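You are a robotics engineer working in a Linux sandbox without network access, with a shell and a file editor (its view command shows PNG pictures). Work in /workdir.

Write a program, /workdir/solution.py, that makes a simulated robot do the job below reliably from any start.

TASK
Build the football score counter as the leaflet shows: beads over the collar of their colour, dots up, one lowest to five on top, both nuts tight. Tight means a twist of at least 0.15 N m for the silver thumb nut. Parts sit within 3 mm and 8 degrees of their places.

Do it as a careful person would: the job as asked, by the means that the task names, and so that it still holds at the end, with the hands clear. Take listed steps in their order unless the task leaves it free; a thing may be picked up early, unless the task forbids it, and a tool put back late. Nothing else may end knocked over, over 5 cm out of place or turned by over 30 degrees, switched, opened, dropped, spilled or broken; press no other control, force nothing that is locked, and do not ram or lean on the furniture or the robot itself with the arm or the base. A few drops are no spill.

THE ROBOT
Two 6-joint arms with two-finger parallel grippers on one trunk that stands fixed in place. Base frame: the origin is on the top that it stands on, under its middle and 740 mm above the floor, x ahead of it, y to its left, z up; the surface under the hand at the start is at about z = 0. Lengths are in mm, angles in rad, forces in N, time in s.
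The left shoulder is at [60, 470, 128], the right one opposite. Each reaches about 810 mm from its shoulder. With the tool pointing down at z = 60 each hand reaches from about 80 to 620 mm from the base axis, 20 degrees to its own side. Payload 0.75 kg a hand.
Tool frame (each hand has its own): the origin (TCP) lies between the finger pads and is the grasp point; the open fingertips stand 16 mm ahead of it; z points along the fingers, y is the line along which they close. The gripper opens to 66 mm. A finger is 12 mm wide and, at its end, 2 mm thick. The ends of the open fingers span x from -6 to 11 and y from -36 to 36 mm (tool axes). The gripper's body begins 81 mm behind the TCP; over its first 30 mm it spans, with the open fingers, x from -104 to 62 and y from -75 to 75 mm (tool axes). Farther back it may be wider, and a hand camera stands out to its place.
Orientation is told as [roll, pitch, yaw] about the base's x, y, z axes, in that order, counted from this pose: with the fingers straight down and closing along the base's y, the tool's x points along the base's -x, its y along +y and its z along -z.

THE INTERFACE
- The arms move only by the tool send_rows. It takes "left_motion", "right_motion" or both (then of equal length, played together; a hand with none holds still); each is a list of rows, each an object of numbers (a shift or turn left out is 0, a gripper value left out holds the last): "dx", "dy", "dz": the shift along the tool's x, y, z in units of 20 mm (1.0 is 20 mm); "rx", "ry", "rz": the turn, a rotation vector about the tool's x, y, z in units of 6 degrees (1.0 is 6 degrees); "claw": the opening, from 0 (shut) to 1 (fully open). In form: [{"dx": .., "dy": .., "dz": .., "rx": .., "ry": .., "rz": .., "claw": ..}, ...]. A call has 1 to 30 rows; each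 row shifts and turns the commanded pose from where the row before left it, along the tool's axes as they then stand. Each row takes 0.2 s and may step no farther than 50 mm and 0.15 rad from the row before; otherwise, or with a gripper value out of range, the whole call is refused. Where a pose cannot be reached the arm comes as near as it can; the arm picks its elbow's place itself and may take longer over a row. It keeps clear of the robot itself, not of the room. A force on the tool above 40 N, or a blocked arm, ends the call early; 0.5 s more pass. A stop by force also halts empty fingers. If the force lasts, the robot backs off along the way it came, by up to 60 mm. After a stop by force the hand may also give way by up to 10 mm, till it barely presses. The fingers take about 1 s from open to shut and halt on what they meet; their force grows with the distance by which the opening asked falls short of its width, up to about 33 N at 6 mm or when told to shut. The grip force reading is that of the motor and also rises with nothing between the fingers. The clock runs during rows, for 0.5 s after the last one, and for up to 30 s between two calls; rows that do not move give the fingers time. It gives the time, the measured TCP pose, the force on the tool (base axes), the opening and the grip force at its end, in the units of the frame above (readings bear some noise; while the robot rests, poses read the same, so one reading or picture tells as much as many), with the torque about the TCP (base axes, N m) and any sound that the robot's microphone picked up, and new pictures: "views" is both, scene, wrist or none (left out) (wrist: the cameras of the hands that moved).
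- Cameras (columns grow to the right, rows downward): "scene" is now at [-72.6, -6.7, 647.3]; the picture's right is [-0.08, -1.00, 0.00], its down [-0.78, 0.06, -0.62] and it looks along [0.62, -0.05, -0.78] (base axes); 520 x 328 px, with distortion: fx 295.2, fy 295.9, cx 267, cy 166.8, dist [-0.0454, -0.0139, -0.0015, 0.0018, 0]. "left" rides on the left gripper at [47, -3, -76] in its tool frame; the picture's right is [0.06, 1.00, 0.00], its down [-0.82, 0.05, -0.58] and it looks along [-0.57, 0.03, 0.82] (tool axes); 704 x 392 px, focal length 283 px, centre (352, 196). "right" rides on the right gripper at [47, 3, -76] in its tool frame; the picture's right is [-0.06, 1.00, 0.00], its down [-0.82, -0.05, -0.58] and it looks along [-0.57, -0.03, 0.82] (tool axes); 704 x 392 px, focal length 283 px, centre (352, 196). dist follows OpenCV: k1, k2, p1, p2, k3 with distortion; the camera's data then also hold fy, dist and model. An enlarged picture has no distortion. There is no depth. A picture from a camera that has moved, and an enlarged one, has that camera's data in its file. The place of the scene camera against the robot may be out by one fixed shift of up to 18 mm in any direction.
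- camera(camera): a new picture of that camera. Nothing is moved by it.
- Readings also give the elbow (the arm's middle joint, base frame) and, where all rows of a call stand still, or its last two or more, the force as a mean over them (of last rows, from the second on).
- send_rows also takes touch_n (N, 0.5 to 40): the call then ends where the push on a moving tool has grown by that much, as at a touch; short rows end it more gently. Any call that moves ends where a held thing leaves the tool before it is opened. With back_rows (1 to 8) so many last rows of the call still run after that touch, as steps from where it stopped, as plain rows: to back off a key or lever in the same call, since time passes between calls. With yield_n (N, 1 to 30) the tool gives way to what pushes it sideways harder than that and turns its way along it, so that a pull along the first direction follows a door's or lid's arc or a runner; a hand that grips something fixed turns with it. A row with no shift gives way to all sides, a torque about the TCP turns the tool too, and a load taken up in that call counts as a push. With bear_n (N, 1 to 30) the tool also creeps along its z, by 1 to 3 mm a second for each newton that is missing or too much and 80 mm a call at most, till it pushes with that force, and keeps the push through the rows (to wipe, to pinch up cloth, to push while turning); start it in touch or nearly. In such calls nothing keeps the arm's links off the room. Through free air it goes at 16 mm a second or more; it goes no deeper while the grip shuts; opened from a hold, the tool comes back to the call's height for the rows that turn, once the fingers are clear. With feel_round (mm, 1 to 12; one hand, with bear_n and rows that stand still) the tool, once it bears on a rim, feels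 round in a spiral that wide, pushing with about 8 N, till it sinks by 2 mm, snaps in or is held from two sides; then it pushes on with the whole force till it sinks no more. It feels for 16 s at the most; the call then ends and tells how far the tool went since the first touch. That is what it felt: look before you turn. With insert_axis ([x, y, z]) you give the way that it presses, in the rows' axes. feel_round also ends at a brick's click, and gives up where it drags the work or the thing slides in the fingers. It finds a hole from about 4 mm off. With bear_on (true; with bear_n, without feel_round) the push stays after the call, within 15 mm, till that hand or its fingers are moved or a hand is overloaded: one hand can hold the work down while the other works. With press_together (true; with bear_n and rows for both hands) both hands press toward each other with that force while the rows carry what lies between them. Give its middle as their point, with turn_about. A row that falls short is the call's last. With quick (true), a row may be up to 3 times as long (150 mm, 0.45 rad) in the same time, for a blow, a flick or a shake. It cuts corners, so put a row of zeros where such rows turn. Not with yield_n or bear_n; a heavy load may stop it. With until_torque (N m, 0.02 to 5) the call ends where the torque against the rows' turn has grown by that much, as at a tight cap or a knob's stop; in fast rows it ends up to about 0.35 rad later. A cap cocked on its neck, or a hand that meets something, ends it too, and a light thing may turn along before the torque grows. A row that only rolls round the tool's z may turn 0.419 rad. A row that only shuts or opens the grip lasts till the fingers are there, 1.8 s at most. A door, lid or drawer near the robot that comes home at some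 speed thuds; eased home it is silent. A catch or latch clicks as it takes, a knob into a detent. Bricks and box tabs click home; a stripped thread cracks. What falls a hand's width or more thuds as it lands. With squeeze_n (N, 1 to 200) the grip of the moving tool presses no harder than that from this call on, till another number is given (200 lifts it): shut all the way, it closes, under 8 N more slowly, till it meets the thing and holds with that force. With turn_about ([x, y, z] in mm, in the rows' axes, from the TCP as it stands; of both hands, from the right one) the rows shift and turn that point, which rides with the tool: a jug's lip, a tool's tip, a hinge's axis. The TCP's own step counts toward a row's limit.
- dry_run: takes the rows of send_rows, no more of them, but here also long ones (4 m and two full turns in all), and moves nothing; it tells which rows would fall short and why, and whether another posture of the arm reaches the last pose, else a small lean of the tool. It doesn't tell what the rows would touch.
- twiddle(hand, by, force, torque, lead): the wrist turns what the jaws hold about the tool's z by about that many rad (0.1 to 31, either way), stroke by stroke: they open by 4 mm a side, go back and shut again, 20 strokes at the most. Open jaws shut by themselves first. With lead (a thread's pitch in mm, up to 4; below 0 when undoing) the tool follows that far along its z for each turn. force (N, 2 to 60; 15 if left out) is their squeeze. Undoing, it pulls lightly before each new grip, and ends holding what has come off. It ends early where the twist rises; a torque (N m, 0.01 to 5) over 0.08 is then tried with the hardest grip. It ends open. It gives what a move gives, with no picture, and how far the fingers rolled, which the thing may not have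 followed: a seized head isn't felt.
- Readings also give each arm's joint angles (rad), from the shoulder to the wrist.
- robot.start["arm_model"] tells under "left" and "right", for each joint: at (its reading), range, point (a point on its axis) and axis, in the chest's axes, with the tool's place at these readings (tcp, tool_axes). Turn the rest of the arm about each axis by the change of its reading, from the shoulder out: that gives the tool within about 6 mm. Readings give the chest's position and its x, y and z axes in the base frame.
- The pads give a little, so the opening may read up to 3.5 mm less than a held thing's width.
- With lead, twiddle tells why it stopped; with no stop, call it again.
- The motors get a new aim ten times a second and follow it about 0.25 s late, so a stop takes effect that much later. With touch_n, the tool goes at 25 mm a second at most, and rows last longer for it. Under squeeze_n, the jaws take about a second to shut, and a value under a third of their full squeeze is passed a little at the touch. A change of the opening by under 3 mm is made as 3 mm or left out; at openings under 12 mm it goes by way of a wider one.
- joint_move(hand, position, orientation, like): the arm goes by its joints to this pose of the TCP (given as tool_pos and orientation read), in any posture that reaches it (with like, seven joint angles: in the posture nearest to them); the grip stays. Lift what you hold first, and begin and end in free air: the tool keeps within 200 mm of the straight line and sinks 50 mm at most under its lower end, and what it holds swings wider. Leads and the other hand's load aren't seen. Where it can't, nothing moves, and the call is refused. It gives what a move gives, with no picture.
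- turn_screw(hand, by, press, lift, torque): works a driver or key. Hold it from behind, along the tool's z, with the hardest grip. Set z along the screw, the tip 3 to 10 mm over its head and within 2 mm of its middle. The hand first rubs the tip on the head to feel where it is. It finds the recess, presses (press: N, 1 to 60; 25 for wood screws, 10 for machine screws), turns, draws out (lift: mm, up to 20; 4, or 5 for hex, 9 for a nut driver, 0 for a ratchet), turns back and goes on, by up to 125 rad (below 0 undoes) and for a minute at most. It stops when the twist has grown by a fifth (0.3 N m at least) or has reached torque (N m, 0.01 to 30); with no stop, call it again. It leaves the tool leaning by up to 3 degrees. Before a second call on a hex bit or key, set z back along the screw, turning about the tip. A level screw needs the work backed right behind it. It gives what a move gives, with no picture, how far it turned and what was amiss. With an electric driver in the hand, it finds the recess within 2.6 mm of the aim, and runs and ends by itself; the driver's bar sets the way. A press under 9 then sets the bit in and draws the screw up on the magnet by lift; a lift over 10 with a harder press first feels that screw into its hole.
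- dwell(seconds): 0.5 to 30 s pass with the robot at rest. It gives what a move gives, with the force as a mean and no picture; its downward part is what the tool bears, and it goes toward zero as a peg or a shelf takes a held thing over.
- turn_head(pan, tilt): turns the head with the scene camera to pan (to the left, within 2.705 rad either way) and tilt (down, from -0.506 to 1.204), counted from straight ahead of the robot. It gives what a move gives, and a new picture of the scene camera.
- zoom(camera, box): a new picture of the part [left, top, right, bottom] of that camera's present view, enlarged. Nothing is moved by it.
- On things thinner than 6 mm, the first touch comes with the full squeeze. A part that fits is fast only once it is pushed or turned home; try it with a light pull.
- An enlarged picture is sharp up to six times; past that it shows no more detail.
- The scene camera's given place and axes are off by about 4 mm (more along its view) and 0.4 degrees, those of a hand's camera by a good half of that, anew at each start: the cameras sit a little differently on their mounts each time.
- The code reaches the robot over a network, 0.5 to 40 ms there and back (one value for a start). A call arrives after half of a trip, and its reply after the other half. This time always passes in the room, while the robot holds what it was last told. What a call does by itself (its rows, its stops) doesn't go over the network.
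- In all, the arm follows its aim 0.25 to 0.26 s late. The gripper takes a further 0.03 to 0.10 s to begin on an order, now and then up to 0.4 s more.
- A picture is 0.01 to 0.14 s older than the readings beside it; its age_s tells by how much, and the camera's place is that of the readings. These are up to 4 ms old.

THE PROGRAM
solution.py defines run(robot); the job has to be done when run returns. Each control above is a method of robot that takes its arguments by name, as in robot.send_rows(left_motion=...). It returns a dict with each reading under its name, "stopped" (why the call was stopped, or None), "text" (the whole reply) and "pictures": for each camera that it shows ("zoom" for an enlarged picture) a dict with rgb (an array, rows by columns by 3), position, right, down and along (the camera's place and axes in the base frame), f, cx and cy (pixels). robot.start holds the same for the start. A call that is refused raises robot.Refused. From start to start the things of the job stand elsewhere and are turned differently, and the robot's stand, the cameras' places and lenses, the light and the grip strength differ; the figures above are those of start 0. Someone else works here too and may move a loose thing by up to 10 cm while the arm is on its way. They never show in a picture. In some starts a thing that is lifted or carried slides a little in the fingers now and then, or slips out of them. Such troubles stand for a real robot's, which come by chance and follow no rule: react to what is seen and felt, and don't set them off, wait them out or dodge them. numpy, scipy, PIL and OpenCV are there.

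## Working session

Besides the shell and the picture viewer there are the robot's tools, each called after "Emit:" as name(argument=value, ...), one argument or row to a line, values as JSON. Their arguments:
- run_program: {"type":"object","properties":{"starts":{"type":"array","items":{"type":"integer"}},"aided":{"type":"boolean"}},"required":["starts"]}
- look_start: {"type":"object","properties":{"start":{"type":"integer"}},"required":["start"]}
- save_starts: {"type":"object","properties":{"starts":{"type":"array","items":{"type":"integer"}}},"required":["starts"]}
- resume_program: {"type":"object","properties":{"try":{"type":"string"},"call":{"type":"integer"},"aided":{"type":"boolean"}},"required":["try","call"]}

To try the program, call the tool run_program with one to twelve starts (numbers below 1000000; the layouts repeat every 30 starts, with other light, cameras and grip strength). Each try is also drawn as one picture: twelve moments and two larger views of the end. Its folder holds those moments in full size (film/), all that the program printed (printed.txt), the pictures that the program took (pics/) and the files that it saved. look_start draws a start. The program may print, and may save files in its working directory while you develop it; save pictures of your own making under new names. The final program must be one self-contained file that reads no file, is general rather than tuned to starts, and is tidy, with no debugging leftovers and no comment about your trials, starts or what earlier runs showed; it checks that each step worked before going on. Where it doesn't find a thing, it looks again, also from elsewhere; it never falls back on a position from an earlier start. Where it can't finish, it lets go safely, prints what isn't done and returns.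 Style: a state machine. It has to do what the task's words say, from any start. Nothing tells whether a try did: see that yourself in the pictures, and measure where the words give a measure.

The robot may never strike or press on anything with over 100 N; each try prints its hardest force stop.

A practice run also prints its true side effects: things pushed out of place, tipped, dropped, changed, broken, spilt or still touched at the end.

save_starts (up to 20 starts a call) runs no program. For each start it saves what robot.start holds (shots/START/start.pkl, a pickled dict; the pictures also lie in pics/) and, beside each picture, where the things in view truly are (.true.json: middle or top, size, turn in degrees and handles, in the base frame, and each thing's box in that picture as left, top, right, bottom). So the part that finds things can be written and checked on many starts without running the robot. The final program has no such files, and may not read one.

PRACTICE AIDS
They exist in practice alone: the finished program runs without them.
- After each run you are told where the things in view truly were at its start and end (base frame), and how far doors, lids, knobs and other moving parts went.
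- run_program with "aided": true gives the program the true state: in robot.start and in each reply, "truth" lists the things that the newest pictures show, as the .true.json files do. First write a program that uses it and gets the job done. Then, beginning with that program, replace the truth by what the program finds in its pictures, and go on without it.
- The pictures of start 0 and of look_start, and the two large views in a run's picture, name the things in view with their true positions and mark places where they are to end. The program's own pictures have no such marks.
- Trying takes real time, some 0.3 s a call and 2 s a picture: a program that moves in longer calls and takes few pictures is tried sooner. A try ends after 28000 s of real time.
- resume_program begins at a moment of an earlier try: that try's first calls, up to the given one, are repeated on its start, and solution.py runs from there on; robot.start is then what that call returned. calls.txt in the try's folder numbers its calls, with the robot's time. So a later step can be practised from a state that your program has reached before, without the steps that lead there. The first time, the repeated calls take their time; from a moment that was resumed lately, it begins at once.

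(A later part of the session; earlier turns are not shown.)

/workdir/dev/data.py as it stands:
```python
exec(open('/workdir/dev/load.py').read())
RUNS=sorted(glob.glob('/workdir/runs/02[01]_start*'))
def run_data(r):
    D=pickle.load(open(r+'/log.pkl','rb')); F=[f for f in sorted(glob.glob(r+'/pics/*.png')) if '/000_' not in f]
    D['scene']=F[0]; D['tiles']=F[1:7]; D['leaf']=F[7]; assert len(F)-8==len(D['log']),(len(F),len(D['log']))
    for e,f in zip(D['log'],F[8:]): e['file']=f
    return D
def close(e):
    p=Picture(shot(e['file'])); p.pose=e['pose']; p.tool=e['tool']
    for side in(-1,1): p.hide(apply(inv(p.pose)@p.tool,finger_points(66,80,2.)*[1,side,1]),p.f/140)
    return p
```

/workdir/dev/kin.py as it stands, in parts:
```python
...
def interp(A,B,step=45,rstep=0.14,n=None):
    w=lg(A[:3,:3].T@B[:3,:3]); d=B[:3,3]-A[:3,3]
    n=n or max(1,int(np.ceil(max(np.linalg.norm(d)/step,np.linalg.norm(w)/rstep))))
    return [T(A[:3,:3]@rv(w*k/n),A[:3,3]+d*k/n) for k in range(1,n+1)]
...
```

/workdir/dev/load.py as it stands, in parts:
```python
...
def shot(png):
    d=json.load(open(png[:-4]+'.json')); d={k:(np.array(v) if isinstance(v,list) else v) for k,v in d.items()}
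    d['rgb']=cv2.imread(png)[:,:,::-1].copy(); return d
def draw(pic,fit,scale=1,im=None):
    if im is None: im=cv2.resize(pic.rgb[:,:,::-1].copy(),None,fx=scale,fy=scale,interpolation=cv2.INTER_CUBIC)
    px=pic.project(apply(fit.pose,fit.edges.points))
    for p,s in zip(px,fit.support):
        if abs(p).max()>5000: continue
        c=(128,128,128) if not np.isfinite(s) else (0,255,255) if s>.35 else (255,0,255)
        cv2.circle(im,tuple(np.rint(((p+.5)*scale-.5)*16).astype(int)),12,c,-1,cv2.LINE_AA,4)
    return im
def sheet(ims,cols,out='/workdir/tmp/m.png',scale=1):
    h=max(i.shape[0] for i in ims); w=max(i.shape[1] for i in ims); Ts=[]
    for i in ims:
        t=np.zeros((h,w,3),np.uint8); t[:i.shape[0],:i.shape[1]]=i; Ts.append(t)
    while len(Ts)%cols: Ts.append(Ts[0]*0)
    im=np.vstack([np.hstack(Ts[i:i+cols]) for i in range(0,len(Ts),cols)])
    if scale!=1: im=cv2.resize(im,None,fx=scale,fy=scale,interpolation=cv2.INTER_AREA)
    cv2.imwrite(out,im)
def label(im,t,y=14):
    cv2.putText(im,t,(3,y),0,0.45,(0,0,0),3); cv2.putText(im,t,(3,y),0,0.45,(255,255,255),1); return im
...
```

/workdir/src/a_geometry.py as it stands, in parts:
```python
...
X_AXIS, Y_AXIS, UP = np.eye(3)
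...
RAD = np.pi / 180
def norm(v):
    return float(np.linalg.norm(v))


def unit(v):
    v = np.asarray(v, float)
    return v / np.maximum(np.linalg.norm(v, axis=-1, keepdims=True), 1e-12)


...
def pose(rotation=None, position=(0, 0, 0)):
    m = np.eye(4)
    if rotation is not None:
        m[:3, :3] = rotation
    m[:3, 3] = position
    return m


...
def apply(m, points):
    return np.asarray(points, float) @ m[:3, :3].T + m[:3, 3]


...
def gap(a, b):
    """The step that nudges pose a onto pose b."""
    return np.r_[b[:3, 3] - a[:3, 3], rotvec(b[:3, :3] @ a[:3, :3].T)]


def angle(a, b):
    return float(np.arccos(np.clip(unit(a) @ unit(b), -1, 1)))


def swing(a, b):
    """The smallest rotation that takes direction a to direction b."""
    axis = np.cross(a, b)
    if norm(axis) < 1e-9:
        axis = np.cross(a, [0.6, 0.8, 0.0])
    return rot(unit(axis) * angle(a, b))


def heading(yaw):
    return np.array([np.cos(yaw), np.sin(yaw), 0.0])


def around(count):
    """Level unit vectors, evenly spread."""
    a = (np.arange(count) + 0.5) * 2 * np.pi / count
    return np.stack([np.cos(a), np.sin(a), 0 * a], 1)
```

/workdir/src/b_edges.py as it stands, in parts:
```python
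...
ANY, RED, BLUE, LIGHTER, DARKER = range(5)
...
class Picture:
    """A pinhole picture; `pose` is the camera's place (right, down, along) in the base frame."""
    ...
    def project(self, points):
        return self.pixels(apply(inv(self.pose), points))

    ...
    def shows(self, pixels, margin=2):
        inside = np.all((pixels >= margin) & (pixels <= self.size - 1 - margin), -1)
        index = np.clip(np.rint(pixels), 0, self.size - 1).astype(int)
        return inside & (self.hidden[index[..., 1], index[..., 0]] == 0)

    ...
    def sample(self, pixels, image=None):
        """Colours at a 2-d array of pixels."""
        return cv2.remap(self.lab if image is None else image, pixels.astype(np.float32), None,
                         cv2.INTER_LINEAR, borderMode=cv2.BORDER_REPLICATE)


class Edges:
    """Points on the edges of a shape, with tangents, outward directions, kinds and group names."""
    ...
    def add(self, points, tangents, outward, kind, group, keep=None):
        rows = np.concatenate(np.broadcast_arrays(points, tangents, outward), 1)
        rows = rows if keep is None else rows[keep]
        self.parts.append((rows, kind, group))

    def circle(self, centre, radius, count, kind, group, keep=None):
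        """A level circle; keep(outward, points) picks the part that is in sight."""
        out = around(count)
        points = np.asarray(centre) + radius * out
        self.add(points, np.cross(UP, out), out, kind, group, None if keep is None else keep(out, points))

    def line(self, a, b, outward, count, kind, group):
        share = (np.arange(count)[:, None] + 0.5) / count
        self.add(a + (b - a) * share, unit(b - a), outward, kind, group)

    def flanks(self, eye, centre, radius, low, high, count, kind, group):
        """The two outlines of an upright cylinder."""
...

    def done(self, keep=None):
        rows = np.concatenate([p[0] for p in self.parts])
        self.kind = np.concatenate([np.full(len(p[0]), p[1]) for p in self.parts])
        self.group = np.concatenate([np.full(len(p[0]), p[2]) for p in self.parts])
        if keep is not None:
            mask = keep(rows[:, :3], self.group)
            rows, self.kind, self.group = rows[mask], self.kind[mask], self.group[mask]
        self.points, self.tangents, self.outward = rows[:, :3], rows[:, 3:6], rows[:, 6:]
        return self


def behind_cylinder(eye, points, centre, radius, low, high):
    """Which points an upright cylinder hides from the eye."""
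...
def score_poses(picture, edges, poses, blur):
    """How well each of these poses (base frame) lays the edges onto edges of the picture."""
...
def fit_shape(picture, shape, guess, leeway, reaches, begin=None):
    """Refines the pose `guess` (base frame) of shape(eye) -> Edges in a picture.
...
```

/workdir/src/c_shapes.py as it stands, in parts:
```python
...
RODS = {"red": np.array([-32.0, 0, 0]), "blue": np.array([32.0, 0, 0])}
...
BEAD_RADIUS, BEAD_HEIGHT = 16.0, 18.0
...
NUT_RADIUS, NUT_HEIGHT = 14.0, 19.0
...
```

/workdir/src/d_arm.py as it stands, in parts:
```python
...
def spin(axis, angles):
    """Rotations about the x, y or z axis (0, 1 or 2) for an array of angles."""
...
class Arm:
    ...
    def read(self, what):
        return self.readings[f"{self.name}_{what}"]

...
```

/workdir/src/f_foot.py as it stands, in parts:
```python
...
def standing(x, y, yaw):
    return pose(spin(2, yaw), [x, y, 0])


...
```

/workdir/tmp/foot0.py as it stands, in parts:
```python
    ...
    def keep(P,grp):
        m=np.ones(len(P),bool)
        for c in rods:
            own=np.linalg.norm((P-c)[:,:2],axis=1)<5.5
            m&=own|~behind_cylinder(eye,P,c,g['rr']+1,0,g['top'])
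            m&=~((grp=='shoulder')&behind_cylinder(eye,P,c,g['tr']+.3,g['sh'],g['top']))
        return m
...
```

View /workdir/tmp/m.png

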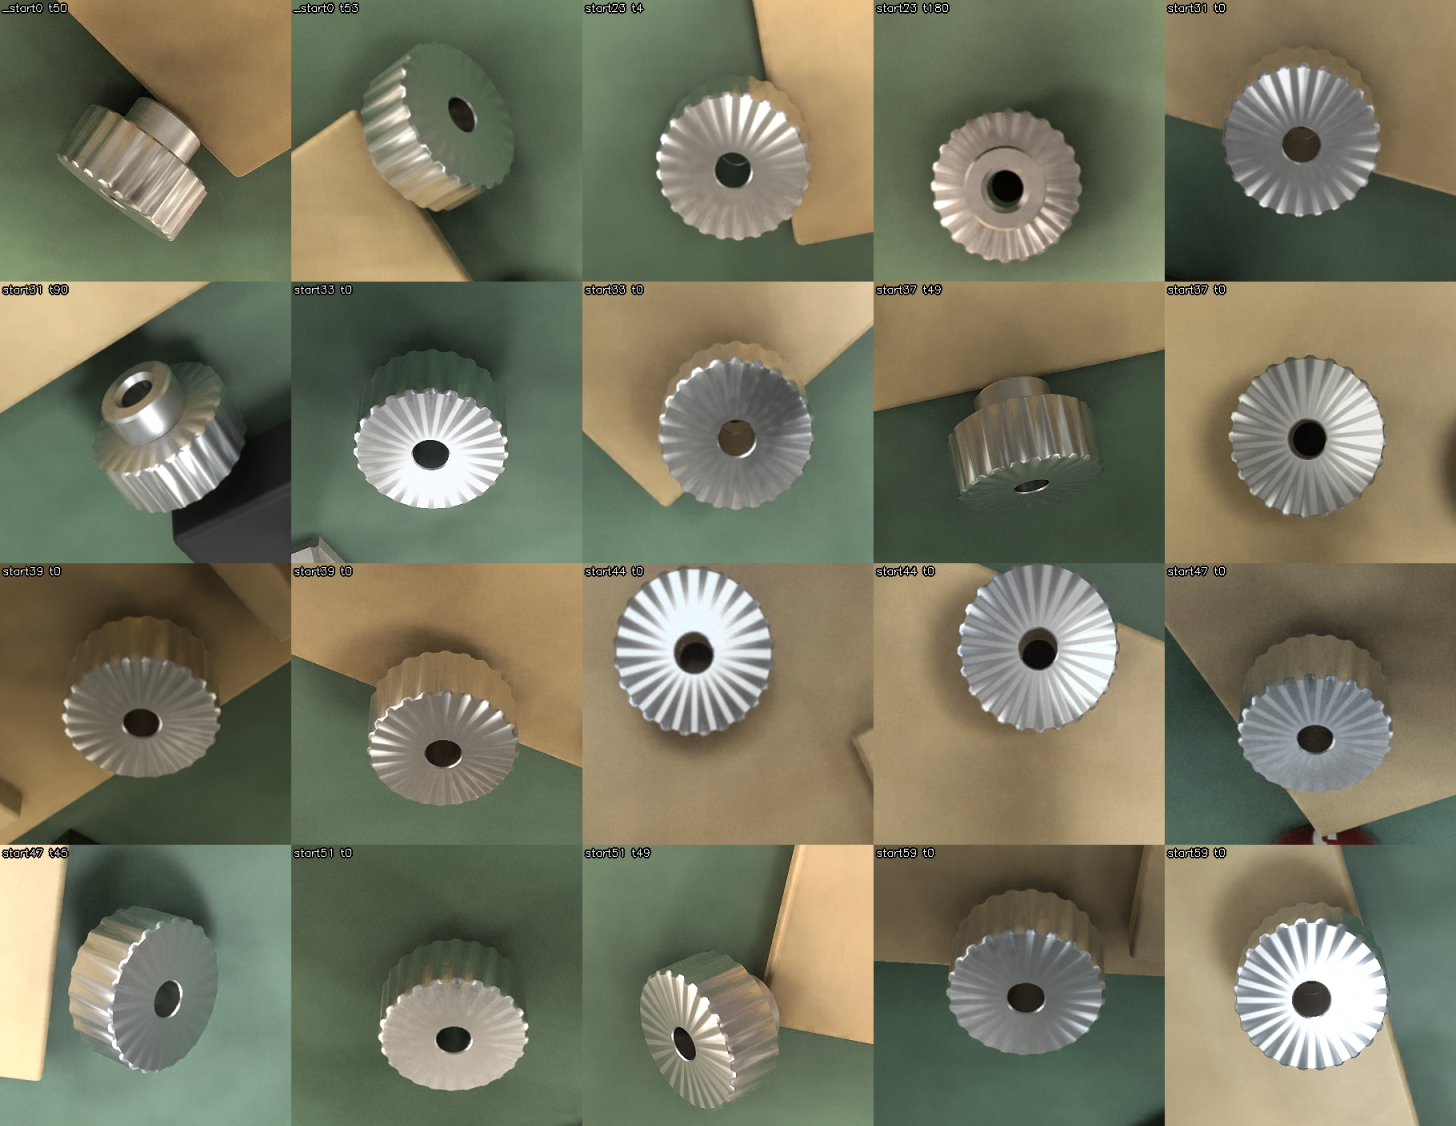

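View /workdir/tmp/m2.png

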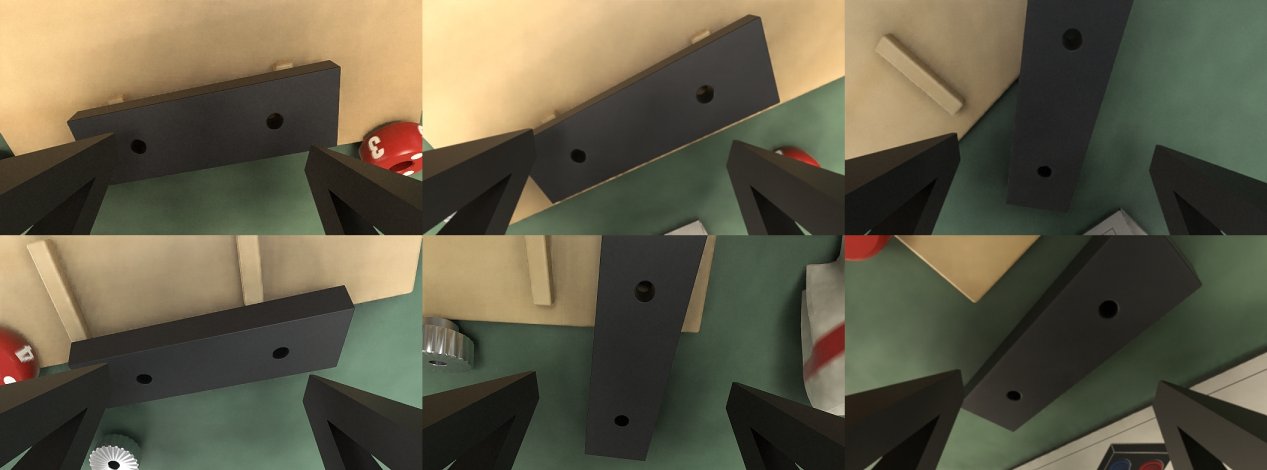

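```bash
cd /workdir && cat > tmp/v3.py <<'E'
exec(open('/workdir/dev/data.py').read())
ims=[]
for r,nm,k in((RUNS[4],'nut',1),(RUNS[1],'nut',1),(RUNS[2],'nut',1),(RUNS[0],'nut',0),(RUNS[4],'red number two',0),(RUNS[0],'red number three',0)):
    D=run_data(r); e=[e for e in D['log'] if e['kind']=='close' and nm in e['name']][k]
    im=cv2.imread(e['file']); ims.append(cv2.resize(im[60:370,200:510],None,fx=1.7,fy=1.7,interpolation=cv2.INTER_CUBIC))
sheet(ims,3)
E
python tmp/v3.py
```

```text
(no output)
```

View /workdir/tmp/m.png

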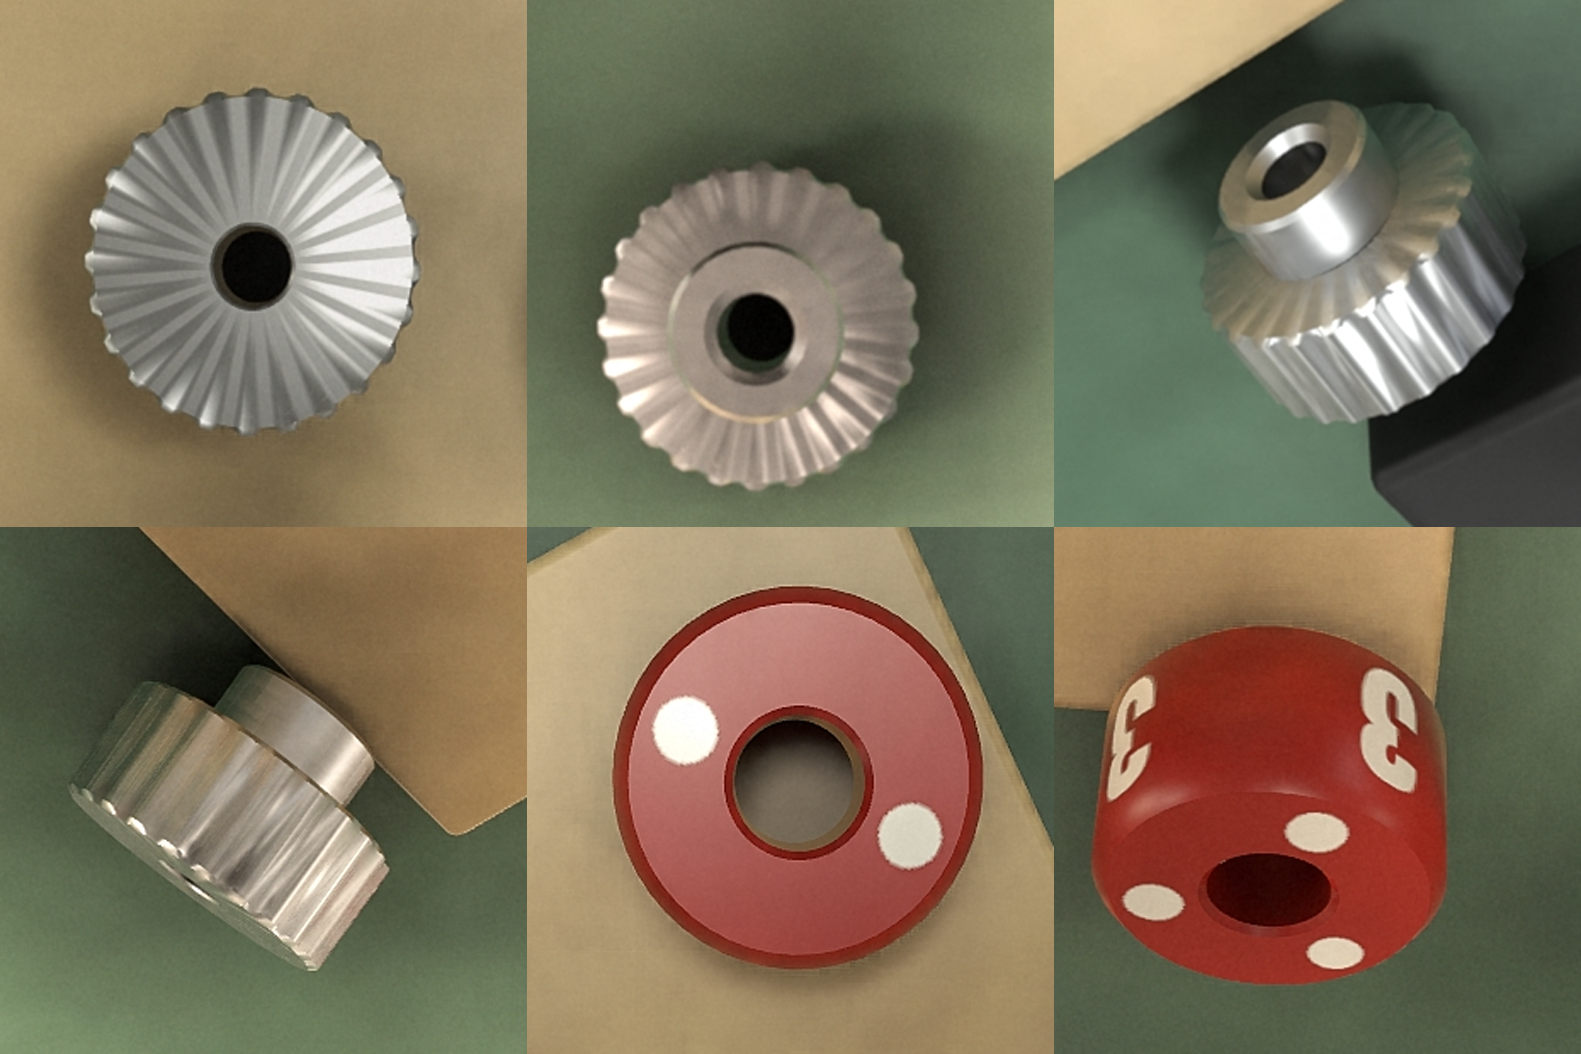

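```bash
cd /workdir && python - <<'E'
import re
p='src/b_edges.py'; s=open(p).read()
s=s.replace('''    def done(self, keep=None):
''','''    def outline(self, eye, corners, count, kind, group):
        """The outline of the convex body that has these corners."""
        seen = (corners - eye) @ swing(UP, -eye)
        flat = seen[:, :2] / seen[:, 2:]
        loop = cv2.convexHull(flat.astype(np.float32), returnPoints=False).ravel()
        loop = np.r_[loop, loop[0]]
        way = np.r_[0, np.cumsum(np.linalg.norm(np.diff(flat[loop], axis=0), axis=1))]
        before, points, after = (np.stack([np.interp((np.arange(count) + lag) / count % 1, way / way[-1], values)
                                           for values in corners[loop].T], 1) for lag in (0.2, 0.5, 0.8))
        self.add(points, unit(after - before), unit(points - corners.mean(0)), kind, group)

    def done(self, keep=None):
''')
s=s.replace('''    def circle(self, centre, radius, count, kind, group, keep=None):
        """A level circle; keep(outward, points) picks the part that is in sight."""
        out = around(count)
        points = np.asarray(centre) + radius * out
        self.add(points, np.cross(UP, out), out, kind, group, None if keep is None else keep(out, points))
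''','''    def circle(self, centre, radius, count, kind, group, keep=None):
        """A level circle; keep(outward, points) picks the part that is in sight."""
        out = around(count)
        points = np.asarray(centre) + radius * out
        self.add(points, np.cross(UP, out), out, kind, group, None if keep is None else keep(out, points))
''')
open(p,'w').write(s)
p='src/c_shapes.py'; s=open(p).read()
s+='''

# The frames of the loose parts lie in their middles, with z toward the dots or the nut's head.
DIM = dict(bore=5.4, ring=10.0, dot=2.7, r9=14.5, r8=15.4, zs=6.0, rim=13.55, hole=3.15, neck=-2.5, boss=7.0, lip=9.3, bh=3.5, bx=60., by=18., bz=7.)


def bead_shape(eye, colour, dots=0):
    edges = Edges()
    corners = np.concatenate([radius * around(64) + side * level * UP for side in (-1, 1)
                              for radius, level in ((BEAD_RADIUS, DIM["zs"]), (DIM["r8"], 7.8), (DIM["r9"], 9))])
    edges.outline(eye, corners, 72, RED if colour == "red" else BLUE, "outline")
    if abs(unit(eye)[2]) > 0.25:
        edges.circle(UP * np.sign(eye[2]) * 8.4, DIM["bore"], 32, RED_IN if colour == "red" else BLUE_IN, "hole",
                     lambda out, points: ~(out @ unit(eye) > 0.55))
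    if unit(eye)[2] > 0.25:
        for k in range(dots):
            edges.circle(DIM["ring"] * heading(2 * np.pi * k / dots) + 9 * UP, DIM["dot"], 14, DARKER, "dots")
    return edges.done()


def nut_shape(eye, streaks=False):
    edges, side = Edges(), unit(eye)[2]
    top, neck, bottom, rim = NUT_HEIGHT / 2, DIM["neck"], -NUT_HEIGHT / 2, DIM["rim"]

    def near(out, points):
        return ((eye - points) * out).sum(1) > 0

    edges.circle(DIM["lip"] * UP, rim, 56, ANY, "rim", None if eye[2] > top else near)
    edges.circle((neck + top - DIM["lip"]) * UP, rim, 56 if eye[2] < neck else 36, ANY, "rim" if eye[2] < neck else "wall", None if eye[2] < neck else near)
    if abs(side) < 0.95:
        edges.flanks(eye, 0 * UP, rim + 0.3, neck + 0.5, top - 0.5, int(6 * np.sqrt(1 - side ** 2) + 1), ANY, "wall")
        edges.flanks(eye, 0 * UP, DIM["boss"], bottom + 0.5, neck - 0.5, 4, ANY, "boss")
    edges.circle(bottom * UP, DIM["boss"] - 0.2, 32, ANY, "boss", None if eye[2] < bottom else near)
    if abs(side) > 0.2:
        edges.circle(np.sign(side) * (top - (0.2 if side > 0 else 1.0)) * UP, DIM["hole"], 32, LIGHTER, "hole")
    if streaks:
        out = around(24)
        edges.add(rim * out + (neck + top) / 2 * UP, UP, out, ANY, "streaks", out @ unit(eye) > 0.4)
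        if abs(side) > 0.4:
            edges.add(10.5 * out + (top if side > 0 else neck) * UP, out, np.cross(UP, out), ANY, "streaks")

    def in_sight(points, groups):
        return np.where(groups == "boss", ~behind_cylinder(eye, points, 0 * UP, NUT_RADIUS, neck, top),
                        (groups == "hole") | ~behind_cylinder(eye, points, 0 * UP, DIM["boss"], bottom, neck))

    return edges.done(in_sight)


def bar_shape(eye):
    edges = Edges()
    half = np.array([DIM["bx"], DIM["by"], DIM["bz"]])
    for axis, a, b in itertools.product(range(3), (-1, 1), (-1, 1)):
        along, first, second = np.roll(np.eye(3), -axis, 0) * [[1], [a], [b]]
        middle = (first + second) * half
        facing = [(eye - middle) @ normal > 0 for normal in (first, second)]
        if any(facing):
            edges.line(middle - along * (half - 1.5), middle + along * (half - 1.5), second if facing[0] else first,
                       int(half[axis] / 3) + 1, ANY if all(facing) else LIGHTER, "crease" if all(facing) else "outline")
    if abs(unit(eye)[2]) > 0.3:
        for rod in RODS.values():
            edges.circle(rod + np.sign(eye[2]) * (half[2] - 0.3) * UP, DIM["bh"], 16, LIGHTER, "hole")
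    return edges.done()
'''
s=s.replace('RED_IN if colour == "red" else BLUE_IN','ANY')
open(p,'w').write(s)
open('src/g_parts.py','w').write('''
# ---------------------------------------------------------------- finding the loose parts


def directions(count):
    """Unit vectors spread evenly over the sphere, the first one straight up."""
    z = np.linspace(1, -1, count)
    a = np.arange(count) * np.pi * (3 - 5 ** 0.5)
    return np.stack([np.sqrt(1 - z * z) * np.cos(a), np.sqrt(1 - z * z) * np.sin(a), z], 1)


def turns_near(turn, cone, count=160):
    """The orientation `turn`, leant every way by up to `cone`."""
    return [turn @ swing(UP, axis) for axis in directions(count) if axis[2] >= np.cos(cone) - 1e-9]


def seek(picture, shape, centre, turns, reach, pitch, keep):
    """The few poses whose edges match the picture best, among these orientations and shifts across the view."""
    sight = centre - picture.pose[:3, 3]
    steps = np.arange(-(reach // pitch), reach // pitch + 1) * pitch
    shifts = np.array([(u, v, 0) for u in steps for v in steps if np.hypot(u, v) <= reach]) @ swing(UP, sight).T
    blur = max(1, round(0.6 * pitch * picture.f / norm(sight)))
    poses, found = np.tile(np.eye(4), (len(shifts), 1, 1)), []
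    poses[:, :3, 3] = centre + shifts
    for turn in turns:
        poses[:, :3, :3] = turn
        scores = score_poses(picture, shape(-sight @ turn), poses, blur)
        found.append((scores.max(), poses[scores.argmax()].copy()))
    return [where for _, where in sorted(found, key=lambda f: -f[0])[:keep]]


def read_dots(picture, where):
    """For one to five dots: how well the bead's face agrees, and the turn at which the first dot lies."""
    out = around(120)
    ring = np.array([radius * out + BEAD_HEIGHT / 2 * UP for radius in DIM["ring"] + np.array([-1.2, 0, 1.2])])
    pixels = picture.project(apply(where, ring))
    light, a, b = np.moveaxis(picture.sample(pixels), -1, 0)
    shown = picture.shows(pixels).all(0)
    white = (light - np.hypot(a, b)).mean(0)
    white = np.clip((white - np.percentile(white, 20)) / max(white.max() - np.percentile(white, 20), 25), 0, 1)
    angles = np.arctan2(out[:, 1], out[:, 0])
    agreement, turns = [], []
    for dots in range(1, 6):
        apart = np.abs((angles - angles[:, None] + np.pi / dots) % (2 * np.pi / dots) - np.pi / dots)
        pattern = np.clip((0.25 - apart) / 0.15 + 0.5, 0, 1) * shown
        match = 2 * pattern @ white / ((pattern ** 2).sum(1) + (white ** 2) @ shown + 1e-6)
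        agreement.append(match.max())
        turns.append(angles[match.argmax()])
    return np.array(agreement), np.array(turns)
''')
E
cat > tmp/p1.py <<'E'
exec(open('/workdir/dev/data.py').read())
import time
def scale(pic,c): return pic.f/norm(c-pic.pose[:3,3])
def fit_part(pic,name,c,reach=12):
    k=scale(pic,c)
    if 'number' in name:
        col=name.split()[0]; sh=functools.partial(bead_shape,colour=col); coarse=sh; turns=turns_near(np.eye(3),50*RAD)
    elif 'nut' in name: sh=nut_shape; coarse=functools.partial(nut_shape,streaks=True); turns=turns_near(np.eye(3),np.pi)
    else:
        sh=coarse=bar_shape; turns=[spin(2,y*RAD)@t for y in range(0,180,5) for t in turns_near(np.eye(3),30*RAD,60)]
    G=seek(pic,coarse,c,turns,reach,1.0 if 'bar' not in name else 2.,6)
    F=[fit_shape(pic,sh,g,[6,6,6,.3,.3,.3],[2*k,1*k,max(3,.5*k),3]) for g in G]
    f=max(F,key=lambda f:f.found()[0]); n=0; ag=0
    if 'number' in name:
        ag,tu=read_dots(pic,f.pose); n=int(ag.argmax())+1
        f=fit_shape(pic,functools.partial(sh,dots=n),f.pose@pose(spin(2,tu[n-1])),[6,6,6,.3,.3,.3],[max(3,k),3,3])
    return f,n,ag
if __name__=='__main__':
  what=sys.argv[1]; ims=[]; out=[]
  for r in RUNS:
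    D=run_data(r); off=gap(D['foot'],standing(*D['T']['score counter foot']['centre'][:2],0))[:3]
    for e in D['log']:
        if e['kind']==sys.argv[2] and what in e['name']:
            pic=close(e) if e['kind']=='close' else Picture(shot(e['file'])); t=D['T'][e['name']]; c=np.array(t['centre']); t0=time.time()
            f,n,ag=fit_part(pic,e['name'],c,12 if e['kind']=='close' else 16); tilt=angle(f.pose[:3,2],UP)/RAD
            out.append((r,e,f.pose,n))
            ok=abs(tilt-t['tilt'])<5 and (n==0 or ['one','two','three','four','five'][n-1] in e['name'])
            if not ok or what!='number':
                print(r[-7:],e['name'][:16],'d',f.pose[:3,3]-c,'tilt %.0f/%d'%(tilt,t['tilt']),'sup %.2f hole %.2f'%(f.found()[0],f.found('hole')[0]),n,ag,'%.1fs'%(time.time()-t0))
                im=draw(pic,f); ims.append(label(im if what=='bar' else im[:,(im.shape[1]-400)//2:][:,:400].copy(),r[-7:]))
  print(len(out)); pickle.dump(out,open(f'/workdir/tmp/fit_{what}_{sys.argv[2]}.pkl','wb'))
  if ims: sheet(ims[:20],5 if what!='bar' else 3,scale=.75)
E
python tmp/p1.py number close; python tmp/p1.py nut close
```

```text
_start0 blue number two  d [ 0.83 -1.82  1.17] tilt 6/0 sup 0.64 hole 0.82 2 [0.7  0.98 0.43 0.67 0.32] 0.2s
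_start0 blue number thre d [ 1.47 -1.96  1.25] tilt 6/0 sup 0.59 hole 0.76 3 [0.52 0.42 0.98 0.34 0.36] 0.2s
start23 red number one b d [3.11 0.98 0.88] tilt 6/0 sup 0.83 hole 0.62 1 [0.67 0.61 0.6  0.58 0.56] 0.2s
start23 blue number five d [6.9  4.74 2.66] tilt 6/0 sup 0.54 hole 0.82 5 [0.38 0.32 0.39 0.42 0.98] 0.2s
start31 red number two b d [-6.    0.86  1.07] tilt 7/0 sup 0.79 hole 0.66 2 [0.62 0.92 0.51 0.71 0.48] 0.2s
start31 blue number five d [-0.9   3.93  1.37] tilt 6/0 sup 0.58 hole 0.86 5 [0.34 0.32 0.4  0.45 0.98] 0.2s
start31 blue number thre d [-0.89  2.8   0.92] tilt 5/0 sup 0.59 hole 0.80 3 [0.52 0.41 0.99 0.32 0.34] 0.2s
start33 blue number thre d [1.32 0.7  1.02] tilt 6/0 sup 0.57 hole 0.82 3 [0.53 0.42 0.98 0.33 0.37] 0.2s
start33 blue number two  d [0.72 1.16 0.93] tilt 6/0 sup 0.60 hole 0.81 2 [0.66 0.98 0.4  0.66 0.3 ] 0.2s
start33 blue number five d [0.73 0.39 0.94] tilt 6/0 sup 0.59 hole 0.84 5 [0.34 0.29 0.36 0.43 0.98] 0.2s
start33 blue number four d [-0.02  1.47  1.23] tilt 7/0 sup 0.57 hole 0.82 4 [0.43 0.68 0.33 0.98 0.43] 0.2s
start37 blue number five d [3.11 0.62 0.83] tilt 6/0 sup 0.52 hole 0.76 5 [0.36 0.31 0.38 0.44 0.97] 0.2s
start37 blue number four d [3.7  0.46 1.32] tilt 6/0 sup 0.58 hole 0.76 4 [0.46 0.69 0.35 0.98 0.41] 0.2s
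start37 blue number two  d [3.82 0.51 0.89] tilt 6/0 sup 0.66 hole 0.75 2 [0.73 0.98 0.44 0.65 0.32] 0.2s
start44 red number three d [-7.04 -0.87 -1.24] tilt 9/0 sup 0.37 hole 0.43 3 [0.63 0.53 0.63 0.4  0.59] 0.2s
start44 blue number one  d [-9.16 -0.94  0.83] tilt 6/0 sup 0.66 hole 0.69 1 [0.99 0.67 0.51 0.42 0.36] 0.2s
start44 blue number five d [-8.52 -1.27  1.28] tilt 5/0 sup 0.59 hole 0.79 5 [0.37 0.32 0.35 0.44 0.98] 0.2s
start47 blue number four d [3.07 1.64 1.16] tilt 6/0 sup 0.58 hole 0.84 4 [0.43 0.67 0.32 0.98 0.43] 0.2s
start51 blue number one  d [8.1  1.18 0.38] tilt 6/0 sup 0.57 hole 0.72 1 [0.99 0.67 0.5  0.41 0.34] 0.2s
start51 blue number two  d [7.96 0.83 1.12] tilt 7/0 sup 0.64 hole 0.81 2 [0.69 0.98 0.41 0.66 0.3 ] 0.2s
start59 red number two b d [-5.17 -0.83  0.23] tilt 6/0 sup 0.76 hole 0.52 2 [0.63 0.93 0.52 0.71 0.44] 0.2s
start59 blue number four d [-0.23  1.4   1.19] tilt 6/0 sup 0.59 hole 0.80 4 [0.43 0.68 0.32 0.99 0.42] 0.2s
100
_start0 silver thumb nut d [ 2.23 -3.11  1.07] tilt 50/50 sup 0.57 hole 0.00 0 0 1.0s
_start0 silver thumb nut d [ 1.1  -1.48  2.58] tilt 54/53 sup 0.45 hole 0.69 0 0 1.0s
start23 silver thumb nut d [1.02 1.11 2.65] tilt 3/4 sup 0.53 hole 0.84 0 0 1.0s
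start23 silver thumb nut d [6.32 5.82 4.39] tilt 178/180 sup 0.64 hole 0.87 0 0 1.0s
start31 silver thumb nut d [-2.69  2.68  1.02] tilt 1/0 sup 0.55 hole 0.57 0 0 1.0s
start31 silver thumb nut d [-2.55  1.6   0.45] tilt 90/90 sup 0.51 hole 0.82 0 0 1.0s
start33 silver thumb nut d [-1.84 -0.03  0.83] tilt 2/0 sup 0.57 hole 0.65 0 0 1.0s
start33 silver thumb nut d [-1.58  0.13  3.22] tilt 2/0 sup 0.53 hole 0.72 0 0 1.0s
start37 silver thumb nut d [2.39 0.35 2.58] tilt 48/49 sup 0.47 hole 0.87 0 0 1.0s
start37 silver thumb nut d [3.64 0.39 0.79] tilt 8/0 sup 0.59 hole 0.51 0 0 1.0s
start39 silver thumb nut d [-3.29  2.7   0.62] tilt 2/0 sup 0.57 hole 0.88 0 0 1.0s
start39 silver thumb nut d [1.46 1.26 1.73] tilt 1/0 sup 0.59 hole 0.76 0 0 1.0s
start44 silver thumb nut d [-11.65  -2.51   1.65] tilt 11/0 sup 0.55 hole 0.42 0 0 0.9s
start44 silver thumb nut d [-11.18  -1.93   1.22] tilt 13/0 sup 0.61 hole 0.47 0 0 1.0s
start47 silver thumb nut d [-0.42  1.71  1.87] tilt 1/0 sup 0.58 hole 0.80 0 0 1.1s
start47 silver thumb nut d [ 2.48 -0.66  2.13] tilt 47/45 sup 0.62 hole 0.70 0 0 1.0s
start51 silver thumb nut d [4.81 1.18 1.24] tilt 2/0 sup 0.62 hole 0.89 0 0 1.0s
start51 silver thumb nut d [ 7.38 -0.18  0.88] tilt 49/49 sup 0.60 hole 0.81 0 0 1.0s
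start59 silver thumb nut d [-5.35  1.03  0.61] tilt 1/0 sup 0.55 hole 0.72 0 0 1.0s
start59 silver thumb nut d [-1.07 -1.28  2.26] tilt 3/0 sup 0.54 hole 0.45 0 0 1.0s
20
```

View /workdir/tmp/m.png

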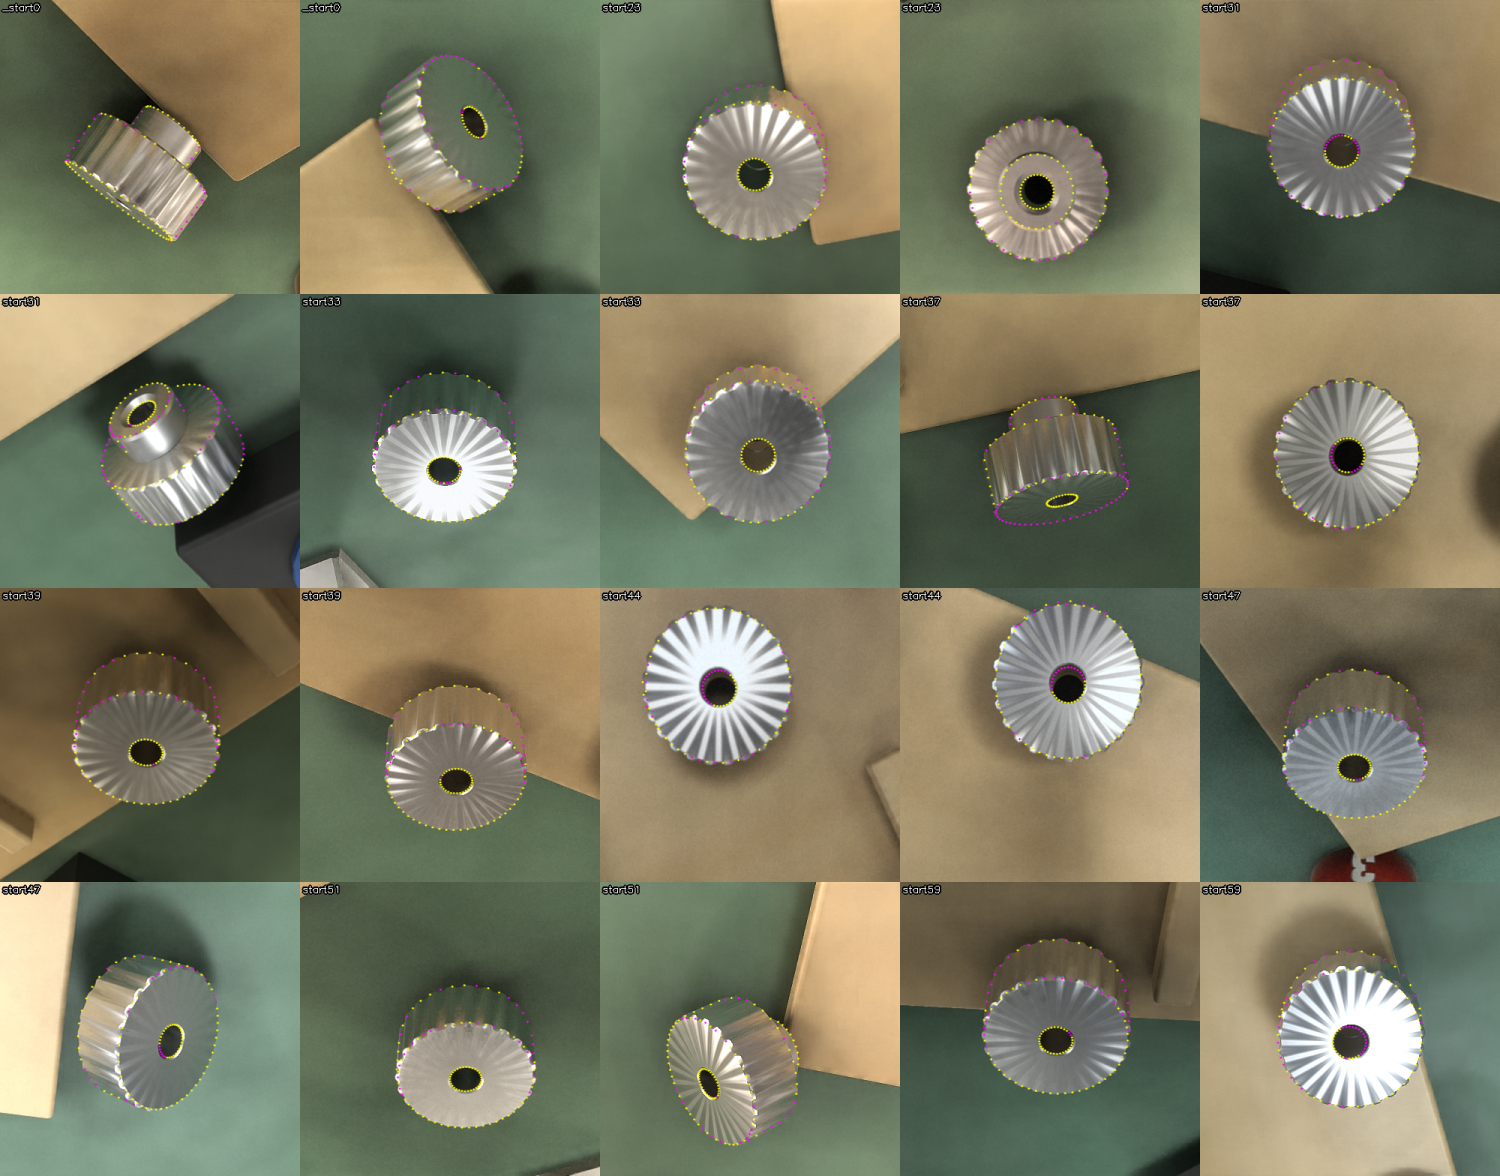

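```bash
cd /workdir && cat > tmp/p2.py <<'E'
__name__='x'
exec(open('/workdir/tmp/p1.py').read())
L=pickle.load(open('/workdir/tmp/fit_number_close.pkl','rb')); TT={r:run_data(r)['T'] for r in RUNS}
ims=[]
for r,e,P,n in L[::9]:
    if TT[r][e['name']]['tilt']: continue
    pic=close(e); P=pose(swing(P[:3,2],UP)@P[:3,:3],P[:3,3]); sh=functools.partial(bead_shape,colour=e['name'].split()[0],dots=n)
    f=fit_shape(pic,sh,P,[6,6,6,.002,.002,.3],[8,5,3,3]); im=draw(pic,f,2); c=(pic.project(P[:3,3])*2).astype(int)
    ims.append(im[max(c[1]-260,0):c[1]+260,c[0]-250:c[0]+250])
sheet(ims[:6],3)
E
python tmp/p2.py
```

```text
(no output)
```

View /workdir/tmp/m.png

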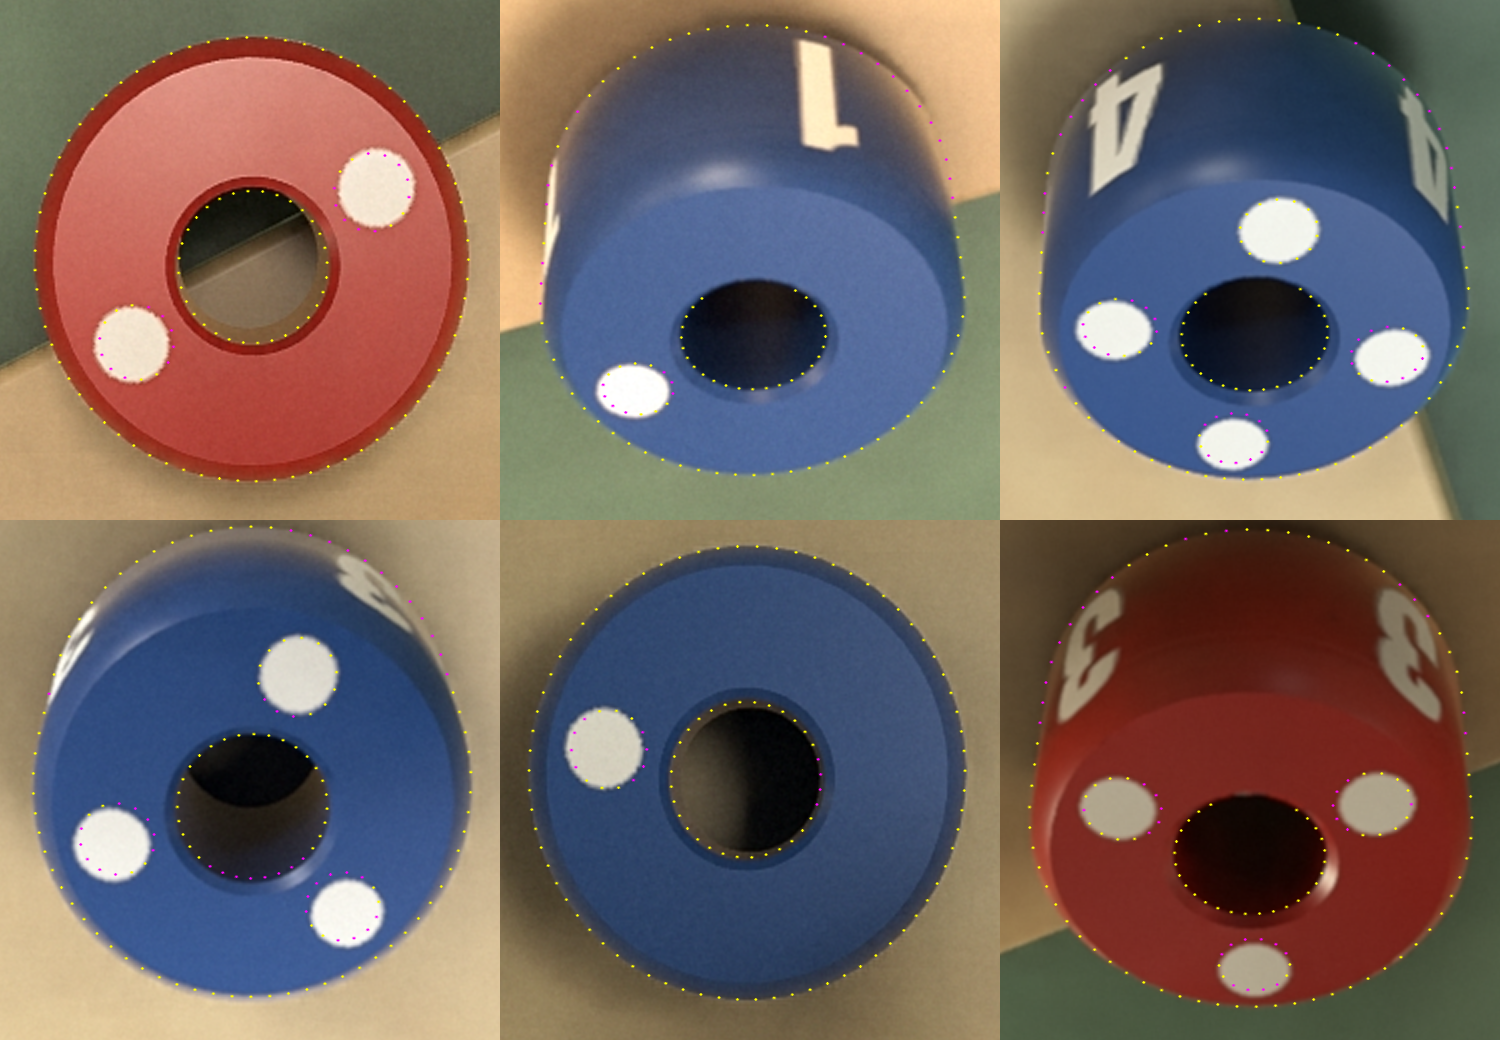

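```bash
cd /workdir && sed -i 's/np.sign(eye\[2\]) \* 8.4/np.sign(eye[2]) * DIM["borez"]/; s/dots) + 9 \* UP/dots) + DIM["dotz"] * UP/; s/DIM = dict(bore=5.4, ring=10.0/DIM = dict(borez=8.3, dotz=9.1, holez=0.2, bore=5.45, ring=10.35/; s/(0.2 if side > 0 else 1.0)/(DIM["holez"] if side > 0 else 1.0)/' src/c_shapes.py && cat > tmp/p3.py <<'E'
__name__='x'
exec(open('/workdir/tmp/p1.py').read())
what=sys.argv[1]; keys=sys.argv[2:]
L=pickle.load(open(f'/workdir/tmp/fit_{what}_close.pkl','rb')); TT={r:run_data(r)['T'] for r in RUNS}
S=[]
for r,e,P,n in L[::2 if what=='number' else 1]:
    flat=TT[r][e['name']]['tilt']==0
    if flat: P=pose(swing(P[:3,2]*np.sign(P[2,2]),UP)@P[:3,:3],P[:3,3])
    sh=functools.partial(bead_shape,colour=e['name'].split()[0],dots=n) if what=='number' else nut_shape if what=='nut' else bar_shape
    pic=close(e); lee=[6,6,6,.008,.008,.3] if flat else [6,6,6,.3,.3,.3]
    S.append((pic,sh,P,lee,fit_shape(pic,sh,P,lee,[8,5,3,3]).pose))
def cost(): return np.mean([fit_shape(p,sh,P,lee,[3],b).found()[0] for p,sh,P,lee,b in S])
for it in range(3):
    for k in keys:
        v=DIM[k]; h=(.6 if k in('zs','bx') else .15); c=[]
        for d in(-h,0,h): DIM[k]=v+d; c.append(cost())
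        cur=c[0]-2*c[1]+c[2]; DIM[k]=round(v+h*(np.clip(.5*(c[0]-c[2])/cur,-2,2) if cur<0 else np.sign(c[2]-c[0])),2)
    print({k:float(DIM[k]) for k in keys},round(cost(),3))
    S=[(p,sh,P,lee,fit_shape(p,sh,P,lee,[3,3],b).pose) for p,sh,P,lee,b in S]
E=[]
for p,sh,P,lee,b in S:
    if lee[3]<.1:
        f=fit_shape(p,sh,b,[6,6,6,.3,.3,.3],[3,3]); E.append(np.r_[(f.pose[:3,2]*np.sign(f.pose[2,2]))@p.pose[:3,:2]/RAD-UP@p.pose[:3,:2]/RAD,(f.pose[2,3]+4)%8-4])
print(np.mean(E,0),np.std(E,0))
E
python tmp/p3.py number ring dot dotz bore borez r9 r8 zs & (python tmp/p1.py bar close; python tmp/p3.py bar bx by bz bh; python tmp/p3.py nut rim hole holez neck boss lip) ; wait
```

```text
_start0 counter end bar d [ 4.95 -3.52 -0.65] tilt 1/0 sup 0.74 hole 0.58 0 0 0.3s
start23 counter end bar d [ 2.56  0.73 -0.62] tilt 1/0 sup 0.74 hole 0.54 0 0 0.3s
start31 counter end bar d [-2.38  2.81 -0.61] tilt 9/8 sup 0.39 hole 0.47 0 0 0.3s
start33 counter end bar d [ 1.   -0.79 -1.13] tilt 28/28 sup 0.75 hole 0.78 0 0 0.3s
start37 counter end bar d [ 2.53 -0.8   1.22] tilt 8/6 sup 0.56 hole 0.54 0 0 0.3s
start39 counter end bar d [-2.43  1.29  0.01] tilt 0/0 sup 0.52 hole 0.61 0 0 0.3s
start44 counter end bar d [-8.62 -0.33  0.3 ] tilt 0/0 sup 0.49 hole 0.59 0 0 0.3s
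start47 counter end bar d [ 0.08  1.56 -0.41] tilt 5/5 sup 0.63 hole 0.63 0 0 0.3s
start51 counter end bar d [ 7.84  0.33 -0.48] tilt 8/8 sup 0.56 hole 0.49 0 0 0.3s
start59 counter end bar d [-4.83  2.24 -1.24] tilt 16/17 sup 0.51 hole 0.65 0 0 0.3s
10
{'bx': 60.14, 'by': 17.72, 'bz': 6.95, 'bh': 3.8} 0.623
{'bx': 59.79, 'by': 17.77, 'bz': 6.82, 'bh': 3.71} 0.644
{'bx': 59.73, 'by': 17.78, 'bz': 6.81, 'bh': 3.71} 0.644
[-0.2  -0.08 -0.12] [0.18 0.3  0.49]
{'rim': 13.25, 'hole': 3.34, 'holez': 0.5, 'neck': -2.8, 'boss': 7.0, 'lip': 9.33} 0.626
{'rim': 13.33, 'hole': 3.31, 'holez': 0.49, 'neck': -2.81, 'boss': 7.09, 'lip': 9.33} 0.631
{'rim': 13.33, 'hole': 3.3, 'holez': 0.5, 'neck': -2.83, 'boss': 7.08, 'lip': 9.31} 0.631
[-0.62 -0.19 -2.46] [1.22 1.34 1.9 ]
{'ring': 10.42, 'dot': 2.71, 'dotz': 9.19, 'bore': 5.64, 'borez': 8.25, 'r9': 14.45, 'r8': 15.65, 'zs': 7.2} 0.833
{'ring': 10.54, 'dot': 2.73, 'dotz': 9.2, 'bore': 5.64, 'borez': 8.32, 'r9': 14.6, 'r8': 15.57, 'zs': 7.03} 0.858
{'ring': 10.53, 'dot': 2.73, 'dotz': 9.23, 'bore': 5.63, 'borez': 8.35, 'r9': 14.61, 'r8': 15.52, 'zs': 6.97} 0.858
[0.06 0.19 1.04] [0.22 0.3  0.52]
```

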